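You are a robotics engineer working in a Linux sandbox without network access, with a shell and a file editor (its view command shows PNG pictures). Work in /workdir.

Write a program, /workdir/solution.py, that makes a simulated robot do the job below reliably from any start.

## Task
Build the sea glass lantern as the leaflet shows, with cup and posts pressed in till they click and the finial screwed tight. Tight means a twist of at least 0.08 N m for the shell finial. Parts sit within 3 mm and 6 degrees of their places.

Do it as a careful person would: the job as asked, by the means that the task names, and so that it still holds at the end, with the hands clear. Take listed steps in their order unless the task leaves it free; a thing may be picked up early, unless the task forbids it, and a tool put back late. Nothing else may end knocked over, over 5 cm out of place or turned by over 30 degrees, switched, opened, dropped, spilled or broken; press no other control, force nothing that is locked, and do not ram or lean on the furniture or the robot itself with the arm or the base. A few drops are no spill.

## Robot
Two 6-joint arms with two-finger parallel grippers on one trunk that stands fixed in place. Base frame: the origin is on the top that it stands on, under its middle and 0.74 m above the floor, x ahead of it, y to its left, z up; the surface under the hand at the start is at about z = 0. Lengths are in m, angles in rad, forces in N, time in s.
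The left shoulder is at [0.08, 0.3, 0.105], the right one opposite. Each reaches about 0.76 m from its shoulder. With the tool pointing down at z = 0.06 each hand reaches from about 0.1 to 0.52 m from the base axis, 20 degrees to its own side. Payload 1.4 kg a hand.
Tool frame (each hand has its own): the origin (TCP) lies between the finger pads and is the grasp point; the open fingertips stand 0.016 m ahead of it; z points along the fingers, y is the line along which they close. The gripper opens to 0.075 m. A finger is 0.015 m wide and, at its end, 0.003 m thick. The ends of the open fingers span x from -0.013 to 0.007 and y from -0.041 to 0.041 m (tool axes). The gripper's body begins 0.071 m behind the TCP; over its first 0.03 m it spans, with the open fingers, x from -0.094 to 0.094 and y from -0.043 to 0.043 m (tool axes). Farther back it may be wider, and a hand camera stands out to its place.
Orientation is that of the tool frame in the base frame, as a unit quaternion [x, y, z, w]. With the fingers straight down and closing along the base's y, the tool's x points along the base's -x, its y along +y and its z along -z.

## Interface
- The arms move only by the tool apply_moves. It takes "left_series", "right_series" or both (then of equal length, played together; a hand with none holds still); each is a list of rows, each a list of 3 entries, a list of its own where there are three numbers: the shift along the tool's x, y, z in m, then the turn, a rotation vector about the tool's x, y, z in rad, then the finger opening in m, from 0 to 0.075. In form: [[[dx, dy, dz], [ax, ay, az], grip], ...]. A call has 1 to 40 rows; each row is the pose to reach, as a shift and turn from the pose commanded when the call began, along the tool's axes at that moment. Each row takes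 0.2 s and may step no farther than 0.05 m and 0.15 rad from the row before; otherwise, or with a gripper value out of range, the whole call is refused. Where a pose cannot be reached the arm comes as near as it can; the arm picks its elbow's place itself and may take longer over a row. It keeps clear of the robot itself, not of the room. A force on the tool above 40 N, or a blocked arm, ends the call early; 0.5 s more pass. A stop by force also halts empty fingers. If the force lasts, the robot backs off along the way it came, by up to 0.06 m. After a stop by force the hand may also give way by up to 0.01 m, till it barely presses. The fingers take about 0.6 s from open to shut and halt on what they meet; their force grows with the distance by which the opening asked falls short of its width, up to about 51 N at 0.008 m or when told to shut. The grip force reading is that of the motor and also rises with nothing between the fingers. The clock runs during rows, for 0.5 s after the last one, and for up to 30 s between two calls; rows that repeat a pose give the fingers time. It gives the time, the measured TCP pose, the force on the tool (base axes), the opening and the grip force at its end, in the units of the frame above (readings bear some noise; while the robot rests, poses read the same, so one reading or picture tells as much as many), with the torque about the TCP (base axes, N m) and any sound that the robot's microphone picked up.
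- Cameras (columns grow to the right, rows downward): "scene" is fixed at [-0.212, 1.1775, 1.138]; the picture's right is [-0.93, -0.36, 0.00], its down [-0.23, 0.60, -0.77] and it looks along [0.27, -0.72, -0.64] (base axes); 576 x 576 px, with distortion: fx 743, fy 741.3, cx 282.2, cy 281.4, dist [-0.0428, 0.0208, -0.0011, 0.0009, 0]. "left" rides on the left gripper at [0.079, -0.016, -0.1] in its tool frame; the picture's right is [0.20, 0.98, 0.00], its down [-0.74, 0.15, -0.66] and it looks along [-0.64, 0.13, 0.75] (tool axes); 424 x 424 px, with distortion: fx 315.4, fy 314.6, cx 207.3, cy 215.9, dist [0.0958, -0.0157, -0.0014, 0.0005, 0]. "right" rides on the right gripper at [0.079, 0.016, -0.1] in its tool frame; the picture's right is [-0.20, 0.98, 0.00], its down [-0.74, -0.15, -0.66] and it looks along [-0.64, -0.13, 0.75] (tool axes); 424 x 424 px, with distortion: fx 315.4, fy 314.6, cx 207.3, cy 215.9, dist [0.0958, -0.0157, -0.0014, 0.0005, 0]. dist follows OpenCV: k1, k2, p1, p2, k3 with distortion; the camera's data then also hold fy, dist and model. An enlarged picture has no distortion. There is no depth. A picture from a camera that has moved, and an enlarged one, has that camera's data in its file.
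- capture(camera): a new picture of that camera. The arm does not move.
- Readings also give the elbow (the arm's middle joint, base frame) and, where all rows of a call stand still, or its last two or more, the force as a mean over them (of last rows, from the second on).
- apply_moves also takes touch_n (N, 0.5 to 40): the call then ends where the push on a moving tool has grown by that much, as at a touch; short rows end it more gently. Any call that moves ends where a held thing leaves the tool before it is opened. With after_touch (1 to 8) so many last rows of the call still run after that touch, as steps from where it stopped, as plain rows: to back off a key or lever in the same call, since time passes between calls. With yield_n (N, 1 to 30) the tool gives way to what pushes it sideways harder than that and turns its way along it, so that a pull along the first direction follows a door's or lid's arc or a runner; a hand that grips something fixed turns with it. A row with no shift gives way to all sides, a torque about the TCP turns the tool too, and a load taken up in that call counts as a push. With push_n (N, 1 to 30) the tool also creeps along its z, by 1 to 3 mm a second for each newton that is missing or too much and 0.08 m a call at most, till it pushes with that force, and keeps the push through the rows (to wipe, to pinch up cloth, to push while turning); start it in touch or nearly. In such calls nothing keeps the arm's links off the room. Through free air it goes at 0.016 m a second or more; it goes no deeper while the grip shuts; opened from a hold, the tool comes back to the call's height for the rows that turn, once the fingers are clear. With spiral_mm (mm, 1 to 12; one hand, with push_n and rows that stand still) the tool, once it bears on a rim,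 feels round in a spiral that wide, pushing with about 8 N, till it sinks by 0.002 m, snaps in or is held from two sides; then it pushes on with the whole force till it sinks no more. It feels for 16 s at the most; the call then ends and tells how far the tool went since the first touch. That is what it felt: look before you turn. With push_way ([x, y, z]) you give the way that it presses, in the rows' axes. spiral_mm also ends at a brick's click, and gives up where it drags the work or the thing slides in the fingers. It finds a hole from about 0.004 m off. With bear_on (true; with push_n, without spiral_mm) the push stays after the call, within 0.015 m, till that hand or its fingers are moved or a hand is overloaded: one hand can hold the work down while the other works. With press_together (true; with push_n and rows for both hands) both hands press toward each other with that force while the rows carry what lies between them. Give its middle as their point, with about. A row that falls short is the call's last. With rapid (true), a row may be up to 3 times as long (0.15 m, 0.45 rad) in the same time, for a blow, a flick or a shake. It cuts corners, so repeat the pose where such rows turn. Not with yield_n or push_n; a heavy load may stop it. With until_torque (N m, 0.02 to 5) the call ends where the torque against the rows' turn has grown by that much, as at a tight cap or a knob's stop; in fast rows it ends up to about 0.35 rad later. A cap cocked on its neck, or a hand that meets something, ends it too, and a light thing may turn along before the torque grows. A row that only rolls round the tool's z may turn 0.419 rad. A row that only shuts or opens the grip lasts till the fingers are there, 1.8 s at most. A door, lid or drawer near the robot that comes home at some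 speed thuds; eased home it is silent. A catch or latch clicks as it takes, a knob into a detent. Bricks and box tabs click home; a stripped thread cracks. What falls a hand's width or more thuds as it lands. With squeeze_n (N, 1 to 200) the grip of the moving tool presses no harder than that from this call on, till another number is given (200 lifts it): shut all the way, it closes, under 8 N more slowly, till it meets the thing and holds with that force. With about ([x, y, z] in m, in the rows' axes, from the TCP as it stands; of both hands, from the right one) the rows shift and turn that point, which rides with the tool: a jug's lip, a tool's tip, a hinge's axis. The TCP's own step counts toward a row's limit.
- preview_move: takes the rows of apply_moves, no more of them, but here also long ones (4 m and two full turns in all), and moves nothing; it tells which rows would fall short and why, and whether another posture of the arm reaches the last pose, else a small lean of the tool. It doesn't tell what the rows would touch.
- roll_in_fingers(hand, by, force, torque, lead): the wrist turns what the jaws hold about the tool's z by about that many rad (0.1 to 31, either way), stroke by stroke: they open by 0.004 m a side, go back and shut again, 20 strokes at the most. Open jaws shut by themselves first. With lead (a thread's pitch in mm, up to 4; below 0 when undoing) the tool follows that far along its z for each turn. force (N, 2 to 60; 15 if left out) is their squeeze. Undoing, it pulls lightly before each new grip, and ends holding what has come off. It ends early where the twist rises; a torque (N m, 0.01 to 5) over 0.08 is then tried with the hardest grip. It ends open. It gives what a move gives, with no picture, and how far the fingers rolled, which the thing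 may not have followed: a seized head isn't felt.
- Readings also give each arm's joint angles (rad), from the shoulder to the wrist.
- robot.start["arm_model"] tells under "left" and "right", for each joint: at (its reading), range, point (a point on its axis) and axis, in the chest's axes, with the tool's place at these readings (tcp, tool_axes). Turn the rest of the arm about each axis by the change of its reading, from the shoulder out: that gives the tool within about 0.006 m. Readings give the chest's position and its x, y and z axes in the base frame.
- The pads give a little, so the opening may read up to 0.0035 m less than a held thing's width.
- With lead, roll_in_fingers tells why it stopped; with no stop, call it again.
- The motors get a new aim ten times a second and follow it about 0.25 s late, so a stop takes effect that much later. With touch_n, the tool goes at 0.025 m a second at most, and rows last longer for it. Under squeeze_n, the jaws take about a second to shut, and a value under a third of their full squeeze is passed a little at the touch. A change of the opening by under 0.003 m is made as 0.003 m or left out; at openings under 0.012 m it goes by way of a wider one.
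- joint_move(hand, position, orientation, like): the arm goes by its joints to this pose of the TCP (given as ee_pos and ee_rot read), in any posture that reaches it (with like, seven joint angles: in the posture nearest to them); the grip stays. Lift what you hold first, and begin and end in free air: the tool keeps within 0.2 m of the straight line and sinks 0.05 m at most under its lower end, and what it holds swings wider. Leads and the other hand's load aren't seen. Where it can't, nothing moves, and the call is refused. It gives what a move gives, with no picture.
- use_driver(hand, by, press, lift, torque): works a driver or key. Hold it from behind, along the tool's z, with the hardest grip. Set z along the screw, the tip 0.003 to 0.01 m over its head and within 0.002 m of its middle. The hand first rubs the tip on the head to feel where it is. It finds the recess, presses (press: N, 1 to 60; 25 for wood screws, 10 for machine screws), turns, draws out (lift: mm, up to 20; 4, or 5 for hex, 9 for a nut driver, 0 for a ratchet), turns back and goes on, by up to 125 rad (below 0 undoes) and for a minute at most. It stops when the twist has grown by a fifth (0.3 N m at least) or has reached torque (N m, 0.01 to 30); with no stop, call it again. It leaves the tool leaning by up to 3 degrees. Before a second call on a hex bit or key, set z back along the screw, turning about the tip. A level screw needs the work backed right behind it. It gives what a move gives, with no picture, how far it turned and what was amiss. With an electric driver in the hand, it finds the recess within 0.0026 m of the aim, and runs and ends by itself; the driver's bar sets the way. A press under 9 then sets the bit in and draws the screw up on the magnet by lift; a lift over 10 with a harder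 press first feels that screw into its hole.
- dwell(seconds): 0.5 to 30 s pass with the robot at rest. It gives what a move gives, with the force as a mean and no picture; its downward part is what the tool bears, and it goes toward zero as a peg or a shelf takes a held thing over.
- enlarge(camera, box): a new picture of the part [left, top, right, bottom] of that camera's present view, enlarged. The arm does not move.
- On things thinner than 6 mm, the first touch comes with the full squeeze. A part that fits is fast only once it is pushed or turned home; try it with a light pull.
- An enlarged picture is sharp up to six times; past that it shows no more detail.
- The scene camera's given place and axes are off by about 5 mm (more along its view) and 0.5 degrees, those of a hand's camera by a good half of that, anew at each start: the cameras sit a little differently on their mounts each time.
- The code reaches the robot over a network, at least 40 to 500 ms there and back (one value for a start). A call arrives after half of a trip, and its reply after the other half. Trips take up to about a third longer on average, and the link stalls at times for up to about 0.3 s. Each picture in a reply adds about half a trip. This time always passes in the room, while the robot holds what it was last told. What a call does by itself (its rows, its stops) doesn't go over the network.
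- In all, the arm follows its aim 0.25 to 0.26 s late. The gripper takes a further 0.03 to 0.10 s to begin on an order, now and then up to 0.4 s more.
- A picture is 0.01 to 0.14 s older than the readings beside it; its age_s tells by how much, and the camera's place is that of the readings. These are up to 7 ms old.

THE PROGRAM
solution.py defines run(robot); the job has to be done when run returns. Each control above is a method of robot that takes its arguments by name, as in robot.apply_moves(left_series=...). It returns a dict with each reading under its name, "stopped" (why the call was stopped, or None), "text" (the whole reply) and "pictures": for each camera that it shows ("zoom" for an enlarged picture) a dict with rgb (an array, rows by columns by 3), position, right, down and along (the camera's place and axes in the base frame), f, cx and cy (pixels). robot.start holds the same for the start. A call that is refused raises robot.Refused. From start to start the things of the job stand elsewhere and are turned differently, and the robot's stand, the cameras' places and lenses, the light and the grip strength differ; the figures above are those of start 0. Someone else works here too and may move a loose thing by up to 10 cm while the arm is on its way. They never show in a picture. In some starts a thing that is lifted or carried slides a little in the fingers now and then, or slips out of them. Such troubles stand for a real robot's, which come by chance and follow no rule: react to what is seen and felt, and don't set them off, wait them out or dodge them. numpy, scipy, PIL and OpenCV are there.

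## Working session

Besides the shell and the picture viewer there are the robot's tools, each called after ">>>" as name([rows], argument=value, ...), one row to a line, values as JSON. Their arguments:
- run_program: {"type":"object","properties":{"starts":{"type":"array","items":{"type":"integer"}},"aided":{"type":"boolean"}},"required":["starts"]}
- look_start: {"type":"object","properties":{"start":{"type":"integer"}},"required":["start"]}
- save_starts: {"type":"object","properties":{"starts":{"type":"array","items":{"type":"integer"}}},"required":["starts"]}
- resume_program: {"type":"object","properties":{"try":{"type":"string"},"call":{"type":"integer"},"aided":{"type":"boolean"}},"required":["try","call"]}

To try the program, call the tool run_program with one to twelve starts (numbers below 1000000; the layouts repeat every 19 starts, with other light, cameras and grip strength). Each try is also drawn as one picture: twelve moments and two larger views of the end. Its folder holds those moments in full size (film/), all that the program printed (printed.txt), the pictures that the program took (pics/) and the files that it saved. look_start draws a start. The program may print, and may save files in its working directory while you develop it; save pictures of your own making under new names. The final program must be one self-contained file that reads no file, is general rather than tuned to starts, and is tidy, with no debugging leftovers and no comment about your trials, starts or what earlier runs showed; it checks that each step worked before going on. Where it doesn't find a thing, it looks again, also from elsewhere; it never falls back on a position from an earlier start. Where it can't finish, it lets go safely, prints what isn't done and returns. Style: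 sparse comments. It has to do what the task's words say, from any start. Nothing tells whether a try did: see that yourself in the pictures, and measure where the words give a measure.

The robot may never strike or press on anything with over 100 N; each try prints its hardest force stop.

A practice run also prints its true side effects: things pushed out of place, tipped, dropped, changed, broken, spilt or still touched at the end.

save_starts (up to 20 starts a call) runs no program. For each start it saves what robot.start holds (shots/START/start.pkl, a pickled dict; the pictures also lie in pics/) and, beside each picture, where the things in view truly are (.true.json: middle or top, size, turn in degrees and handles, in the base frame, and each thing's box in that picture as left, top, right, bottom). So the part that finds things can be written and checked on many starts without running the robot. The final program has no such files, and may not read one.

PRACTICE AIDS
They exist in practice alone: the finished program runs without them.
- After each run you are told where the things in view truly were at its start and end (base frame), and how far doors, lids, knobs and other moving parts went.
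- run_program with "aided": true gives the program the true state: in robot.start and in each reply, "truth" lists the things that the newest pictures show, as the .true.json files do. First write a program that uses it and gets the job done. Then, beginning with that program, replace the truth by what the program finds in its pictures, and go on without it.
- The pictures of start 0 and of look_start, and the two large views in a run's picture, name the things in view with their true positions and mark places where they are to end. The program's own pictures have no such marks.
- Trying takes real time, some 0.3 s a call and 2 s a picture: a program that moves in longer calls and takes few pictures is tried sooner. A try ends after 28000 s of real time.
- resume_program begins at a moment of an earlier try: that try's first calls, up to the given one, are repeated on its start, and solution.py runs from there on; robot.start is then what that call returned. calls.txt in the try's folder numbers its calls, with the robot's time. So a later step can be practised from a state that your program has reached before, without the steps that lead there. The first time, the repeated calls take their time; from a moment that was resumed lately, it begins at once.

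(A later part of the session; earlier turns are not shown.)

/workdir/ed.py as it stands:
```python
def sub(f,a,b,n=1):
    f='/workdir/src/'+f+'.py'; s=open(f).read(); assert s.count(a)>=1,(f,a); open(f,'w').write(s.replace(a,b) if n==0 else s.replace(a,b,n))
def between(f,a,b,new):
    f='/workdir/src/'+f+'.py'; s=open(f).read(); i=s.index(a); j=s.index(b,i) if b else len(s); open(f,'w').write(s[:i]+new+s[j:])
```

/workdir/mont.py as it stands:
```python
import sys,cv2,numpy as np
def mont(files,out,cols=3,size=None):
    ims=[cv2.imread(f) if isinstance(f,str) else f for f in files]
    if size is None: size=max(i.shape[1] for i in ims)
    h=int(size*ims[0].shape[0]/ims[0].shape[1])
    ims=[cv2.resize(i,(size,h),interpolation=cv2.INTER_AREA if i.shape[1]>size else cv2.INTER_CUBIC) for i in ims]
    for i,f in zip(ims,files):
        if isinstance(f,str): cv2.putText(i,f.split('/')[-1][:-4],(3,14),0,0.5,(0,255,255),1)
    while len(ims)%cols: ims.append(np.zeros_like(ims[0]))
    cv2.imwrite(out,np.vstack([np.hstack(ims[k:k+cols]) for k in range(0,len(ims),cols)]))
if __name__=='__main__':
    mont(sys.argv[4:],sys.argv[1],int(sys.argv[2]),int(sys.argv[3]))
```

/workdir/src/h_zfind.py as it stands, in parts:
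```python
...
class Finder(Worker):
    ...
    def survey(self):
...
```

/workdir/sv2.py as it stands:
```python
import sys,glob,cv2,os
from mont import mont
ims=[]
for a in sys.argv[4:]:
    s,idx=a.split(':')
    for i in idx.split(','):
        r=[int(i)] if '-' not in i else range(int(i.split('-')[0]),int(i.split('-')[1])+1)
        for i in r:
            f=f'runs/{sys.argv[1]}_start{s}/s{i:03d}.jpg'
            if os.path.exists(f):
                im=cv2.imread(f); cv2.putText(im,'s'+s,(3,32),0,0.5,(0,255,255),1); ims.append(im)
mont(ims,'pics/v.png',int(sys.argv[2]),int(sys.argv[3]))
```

```bash
cd /workdir && python3 t_surv.py 021 bad; grep -H " NO" runs/021_start*/log.txt | cut -c10-
```

```text
21  leafe 4 base 0 roof 1 paneb 2 postb 1 fram 0 cande 1 cup 1 finil 1 ['-283', '-264', '334', '589'] explore 2 cand 21 ['-0.572', '-0.578', '-0.578', '-0.584'] []   91 
28  leaf(0.6114,-0.0744,-0.3) base 1 roof 1 paneb 1 postb 2 fram 2 cande 2 cup 1 finil 1 ['-176', '-212', '344', '821'] explore 2 cand 17 ['-0.551', '-0.581', '-0.581'] []   70 
31  leaf(0.6188,-0.0899,-0.4) base 2 roof 2 paneb 2 postb 1 fram 1 cande 1 cup 1 finil 1 ['-168', '-138', '174', '309'] explore 0 cand 13 ['-0.572', '-0.578', '-0.581', '-0.578'] []   76 
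     near 2 scene base 0.378 -0.109 match 0.46 0.94 n 135 s 0 colour 0.71 shown 0.24 False
32  leaf(0.6116,-0.0311,-2.2) base 3 roof 1 paneb 2 postb 3 fram 2 cande 2 cup 2 finil 2 ['-267', '-221', '223', '254'] explore 2 cand 14 ['-0.488', '-0.482', '-0.485'] []   74 
33  leaf(0.6154,-0.0379,0.4) base 1 roof 0 paneb 1 postb 2 fram 1 cande 0 cup 2 finil 3 ['-228', '-267', '468', '723'] explore 1 cand 37 ['-0.587', '-0.566', '-0.584', '-0.584'] []  111 
     near 2 scene base 0.335 -0.036 match 0.43 0.97 n 163 s 3 colour 0.77 shown 0.34 False
     near 15 left base 0.347 -0.048 match 0.44 0.88 n 162 s 4 colour 0.80 shown 0.30 False
34  leaf(0.6196,-0.0912,-0.3) base 1 roof 2 paneb 3 postb 1 fram 1 cande 2 cup 1 finil 3 ['-13', '-6', '117', '315'] explore 1 cand 10 ['-0.557', '-0.572', '-0.581'] []   72 
35  leaf(0.6211,0.0081,-0.6) base 1 roof 1 paneb 1 postb 2 fram 2 cande 1 cup 1 finil 2 ['-271', '-240', '282', '193'] explore 1 cand 20 ['-0.494', '-0.482', '-0.482', '-0.482', '-0.488'] []   87 
     near 9 scene cup 0.413 0.077 match 0.46 0.00 n 0 s 0 colour 0.66 shown 0.09 None
36  leaf(0.6225,-0.0857,-0.6) base 6 roof 6 paneb 6 postb 6 fram 7 cande 6 cup 6 finil 6 ['-400', '-470', '630', '813'] explore 6 cand 50 ['-0.569', '-0.581', '-0.575', '-0.578', '-0.578', '-0.578'] []  120 
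     near 21 left candle 0.250 0.058 match 0.40 0.60 n 112 s 0 colour 0.86 shown 0.32 False
start33/log.txt:  89    see 46 right post block 0.79 n246 s5 NO
```

```bash
cd /workdir
for s in 6 9; do grep -A8 "take cup" runs/013_start$s/log.txt | cut -c1-260; echo; done; grep -A75 "take post" runs/013_start0/log.txt | head -42 | cut -c1-150
```

```text
 103 take cup right tilt 10 [0.58 0.87 0.99 1.12 0.02 0.05]
 105    see 15 right cup 0.99 n293 s0 OK
 107    see 16 right cup 0.99 n340 s0 OK
 111    miss [ 0.68 -0.27  3.66 -0.14  5.42  2.57] gap 46.2 39.5
 113    hover [ 0.99  0.54  1.36  1.09 -0.   -0.09] tilt 10
 119    call 37 right CUT stopped in row 5 (right hand): the held thing left the tool; the commanded pose is now the measured one stopped in row 5 (right hand): the held thing left the tool; the commanded pose is now the measured one
 119 FAILED the cup was not where it should be
 119 CHECKPOINT failed call 56

 101 take cup right tilt 0 [0.93 0.55 1.55 1.05 0.01 0.01]
 104    see 15 right cup 0.98 n283 s0 OK
 105    see 16 right cup 0.98 n357 s0 OK
 108    miss [-0.34  0.44 -1.86  0.58 -1.41  1.72] gap 46.2 35.5
 109    call 35 right CUT stopped in row 7 (right hand): the held thing left the tool; the commanded pose is now the measured one stopped in row 7 (right hand): the held thing left the tool; the commanded pose is now the measured one
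 109 FAILED the cup was not where it should be
 109 CHECKPOINT failed call 53

 190 take post left tilt 15 [-0.27  0.34  1.51  1.05  0.07  0.27]
 192    see 29 left post block 0.97 n751 s1 OK
 194    see 30 left post block 0.97 n814 s1 OK
 198    miss [-0.22  0.71 -0.4   0.53 -2.92  1.13] gap 19.2 51.5
 201    hover [-1.15  0.2   1.54  1.14 -0.03 -0.08] tilt 15
 206    see 31 left base 1.00 n177 s1 OK
 206    see 31 left post 0.99 n312 s1 OK
 206    sight left [True, True] [  0.6    0.21  33.28 -12.    -7.62 -10.61] +-0.49
 211    see 32 left base 0.99 n98 s1 OK
 211    see 32 left post 1.00 n275 s6 OK
 211    sight left [True, True] [ 0.24  0.5  18.04  0.03 -3.63  5.2 ] +-0.30
 216    before 0 [ 0.81  1.44 14.95  6.39 -0.6   4.96]
 218    down to 12.0 [-0.58 -1.26 12.37 -4.42  3.54 -1.08] [2.5, -3.3, 1.4]
 219    down to 8.0 [ 0.24 -0.31  8.68 -0.65 -1.61 -1.92] [1.4, -3.0, 1.6]
 221    down to 4.0 [ 0.14 -0.43  3.68 -1.02 -1.07  3.55] [1.6, -2.8, 0.9]
 223    down to 0.0 [-0.16 -0.75  2.18 -2.28 -0.92 -5.2 ] [1.2, -3.6, 2.5]
 227    press 10 [ 0.09 -0.38  1.07 -0.84 -1.83 -2.68] [0.9, -1.5, 14.5] []
 229    call 89 left  None heard: snap
 229    press 17 [-0.73  0.97 -0.65  2.04 -1.49 -3.58] [0.0, 0.9, 21.0] ['snap']
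 232    seated [-0.73 -0.63  0.79 -6.4  -2.76 -2.18] [0.1, 1.5, 3.8]
 235    see 33 left base 0.97 n582 s2 OK
 236    see 34 scene base 0.98 n302 s1 OK
 236    verify [-0.52  0.25  1.31 -0.53  1.1  -0.61]
 236    truth ([0.188, -0.016, 0.074], [0.012, 0.136], -161.0, 0) mine [187.19 -16.01  13.35]
 236 take post left tilt 15 [-0.39  0.41  1.41  1.09  0.09  0.38]
 239    see 35 left post block 0.95 n780 s2 OK
 241    see 36 left post block 0.98 n836 s1 OK
 244    miss [ 0.25  0.51  1.77 -1.03  2.69  1.24] gap 19.4 51.1
 247    hover [-1.12 -0.16  1.91  1.14 -0.04 -0.11] tilt 15
 254    see 37 left base 0.94 n335 s2 OK
 254    see 37 left post 0.95 n262 s2 OK
 254    sight left [True, True] [ -1.75  -0.08  33.11 -13.69   7.69 -11.18] +-0.57
 258    see 38 left base 0.97 n138 s0 OK
 258    see 38 left post 0.99 n275 s8 OK
 258    sight left [True, True] [-0.29  0.61 16.63  0.35  1.01  7.93] +-0.25
 263    before 0 [ 0.15  0.57 15.85  0.8  -0.19 -1.29]
 265    down to 12.0 [ 1.06 -1.18 14.1  -3.21 -2.31 -0.79] [0.9, -2.3, 2.4]
 267    down to 8.0 [-0.21 -0.33  7.73 -3.63 -2.18  3.37] [1.7, -1.5, 1.6]
 269    down to 4.0 [-0.13 -0.31  4.04 -3.08  2.66  2.01] [-1.1, -0.8, 1.2]
 272    down to 0.0 [ 0.58 -0.19  2.14  0.45 -0.67 -2.41] [0.5, -0.4, 4.6]
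 276    call 110 left  None heard: snap
 276    press 10 [-0.16  1.05  0.28 -0.98 -2.35 -1.86] [0.1, -0.6, 16.8] ['snap']
```

```bash
cd /workdir && grep -hE "verify|seated|press" runs/013_start[012]/log.txt runs/013_start[37]/log.txt | cut -c6-130 | awk '{$1=$1};1' | grep -E "verify" | paste - - - | cut -c1-200; grep -hE "press" runs/013_start[01237]/log.txt | grep snap | cut -c6-130 | awk '{$1=$1};1' | paste - -; grep -hE "CUT" runs/013_start*/log.txt | cut -c1-220
```

```text
verify [ 0.04 -0.11 0.27 -0.65 -1.67 -2.72]	verify [ 0.43 0.07 0.35 1.33 -0.5 5.8 ]	verify [-0.52 0.25 1.31 -0.53 1.1 -0.61]
verify [-0.6 0.23 1.08 1.44 2.34 -7.91]	verify [-0.2 0.46 1.69 -3.98 -2.82 2.84]	verify [-0.01 0.34 1.22 1.41 -1.18 -2.14]
verify [ -0.37 -0.18 -0.6 -29.61 -7.68 -4.8 ]	verify [-0.35 0.74 -0.58 5.39 6.66 5.7 ]	verify [ 0.68 -0.02 0.1 -0.06 -3.71 4.06]
verify [-0.15 -0.41 0.33 -3.64 1.52 -6.42]	verify [ 0.32 0.32 0.43 0.32 -1.54 -0.91]	verify [ 0.05 0.79 0.83 -11.3 -3.62 -4.99]
verify [ 0.04 -0.05 0.36 -2.48 -2.04 -2.82]	verify [0.28 0.19 0.32 0.43 9.01 2.19]	verify [-0.11 0.17 1.1 0.31 -1.63 8.3 ]
verify [ 0.11 -0.32 0.65 0.19 -0.32 10.64]	verify [ 0.2 0.04 0.82 0.49 -1.45 -2.92]	verify [ 0.57 0.21 0.07 -5.88 3.02 -27.69]
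verify [-0.27 -0.82 0.35 2.05 -2.21 -1.68]	verify [ 0.4 0.21 0.28 2.95 -2.27 0.73]	verify [ -0.44 -1.8 0.15 -11.48 16.7 -8.24]
verify [-0.4 -0.2 0.13 3.57 23.5 -6.2 ]	verify [-0.2 0.17 0.52 -1.31 -1.92 -1.34]	verify [ 0.02 -0.33 0.16 -0.14 -1.25 -1.26]
verify [ 0.13 -0.13 0.39 0.7 -5.7 0.45]	verify [ 0.58 -0.19 0.07 -0.56 6.8 -5.76]	verify [-0.53 0.86 1.16 4.05 1.83 5.03]
verify [ 0.08 0.08 0.71 -0.73 0.83 1.72]	verify [-0.18 0.02 1.41 -3.16 -1.09 -1.1 ]	verify [ 0.2 -0.36 0.31 2.25 1.3 -1.96]
verify [ 0.38 -0.33 -0.02 -0.36 0.66 0.86]	verify [ 1.09 -0.29 0.69 0.84 -4.89 5.43]	verify [ 0.72 0.69 -2.36 9.09 5.19 3.65]
verify [-0.23 -0.15 -2.36 9.86 19.01 1.24]	verify [ 0.17 0.24 0.52 0.47 0.77 -0.19]	verify [ 0.56 0.21 0.19 -1.79 -4.36 -2.36]
verify [ 1.13 -0.25 -0.34 7.93 -31.77 10.14]	verify [-0.17 0.2 0.18 0.26 21.64 -9.27]	verify [-0.19 0.05 0.47 2.01 3.14 10.97]
verify [-0.39 0.27 1.12 -3.34 0.79 -7.75]	verify [ 0.04 0.19 0.9 -0.53 -0.09 10.45]	verify [-0.18 0.56 1.28 -0.47 0.68 0.14]
verify [ 0.89 -0.78 -0.76 5.8 -3.49 6.38]	verify [ 0.27 0.63 2.75 3.85 -2.5 0.81]	verify [ 0.02 0.1 0.48 -0.38 -5.13 1.42]
verify [ 0.25 0.03 0.36 0.69 -0.25 -0.64]	verify [-0.82 0.61 0.2 2.1 3.87 0.98]	verify [-0.01 0.03 0.43 0.69 -0.18 -3.76]
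verify [0.15 0.19 0.45 2.59 1.66 3.59]	verify [-0.21 0.36 0.23 6.17 1.53 5.77]	verify [-0.22 0.04 0.77 0.93 3.23 -2.6 ]
verify [ 1.98 0.63 1.17 12.4 -22.15 3.61]		
press 17 [-0.42 0.04 -2.25 -3.67 0.03 -2.79] [0.6, 1.7, 19.9] ['snap']	press 17 [-0.73 0.97 -0.65 2.04 -1.49 -3.58] [0.0, 0.9, 21.0] ['snap']
press 10 [-0.16 1.05 0.28 -0.98 -2.35 -1.86] [0.1, -0.6, 16.8] ['snap']	press 10 [-0.65 0.67 0.12 -7.2 0.75 -0.32] [1.0, -1.5, 13.7] ['snap']
press 10 [-0.72 1.37 0.71 5.52 -6.48 -4.21] [-0.9, 1.6, 13.8] ['snap']	press 17 [ 0.23 0.25 -1.99 -2.23 3.27 5.06] [1.5, 0.7, 19.6] ['snap']
press 17 [-0.58 0.52 -1.04 -3. -8.63 -1.19] [1.8, -0.5, 16.0] ['snap']	press 17 [ 0.58 1.72 -3.03 7.29 1.03 6.66] [-1.7, 2.5, 17.0] ['snap']
press 10 [-0.75 0.67 -1.01 -1.68 -0.39 -3.55] [-0.9, 0.2, 12.5] ['snap']	press 17 [-2.67 -1.87 -1.96 -7.43 7.08 -2.36] [-0.5, -0.7, 20.4] ['snap']
press 24 [-1.01 -1.13 -2.02 -8.28 -0.13 1.32] [1.4, 0.8, 26.8] ['snap']	press 17 [-0.48 1.18 -0.67 -2.07 1.13 6.46] [-0.1, -1.0, 19.5] ['snap']
press 10 [-1.02 1.04 0.23 -0.3 -2.55 5.11] [-1.3, 4.5, 10.7] ['snap']	press 10 [-1.1 0.87 -0.47 -3.08 2.98 -4.15] [-1.1, -0.9, 11.2] ['snap']
press 17 [-1.31 -1.03 -1.87 0.08 6.75 3.92] [0.1, 1.4, 21.2] ['snap']	press 17 [-0.32 -0.37 -1.57 -2.61 3.04 1.06] [0.0, -1.6, 20.5] ['snap']
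press 17 [-0.7 1.32 -1.49 -0.92 -5.12 1.13] [0.5, 3.2, 17.2] ['snap']	press 10 [-0.32 0.48 0.58 -3.01 1.95 -3.97] [-0.1, -1.2, 16.8] ['snap']
press 17 [-1.25 0.91 -1.74 2.47 4.32 -0.22] [0.5, -0.9, 20.0] ['snap']	press 10 [-0.53 1.11 0.72 -5.57 -3.99 3.94] [1.0, -2.3, 14.6] ['snap']
press 17 [-0.13 0.55 -1.68 5.57 -3.37 -2.24] [-0.2, 1.9, 19.5] ['snap']	press 10 [ 0.62 0.71 -0.35 -0.07 -7.58 -5.2 ] [0.6, -2.3, 15.3] ['snap']
press 17 [ 0.55 1.23 -0.32 -4.43 -5.89 -0.51] [0.2, -1.4, 18.1] ['snap']	press 10 [ 0.3 0.52 -1.28 -0.18 -4.49 2.42] [0.9, -1.0, 13.2] ['snap']
press 24 [-1.22 8.26 -9.29 31.58 5.86 2.33] [-1.6, 3.6, 23.1] ['snap']	
   0    call 1 left CUT out of reach left hand out of reach, approached as far as the arm can: row 2 (row 2: joint 4 at its end (1 is at the shoulder); short by 0.01 m and 0.0 rad)
 119    call 37 right CUT stopped in row 5 (right hand): the held thing left the tool; the commanded pose is now the measured one stopped in row 5 (right hand): the held thing left the tool; the commanded pose is now the
 109    call 35 right CUT stopped in row 7 (right hand): the held thing left the tool; the commanded pose is now the measured one stopped in row 7 (right hand): the held thing left the tool; the commanded pose is now the
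```

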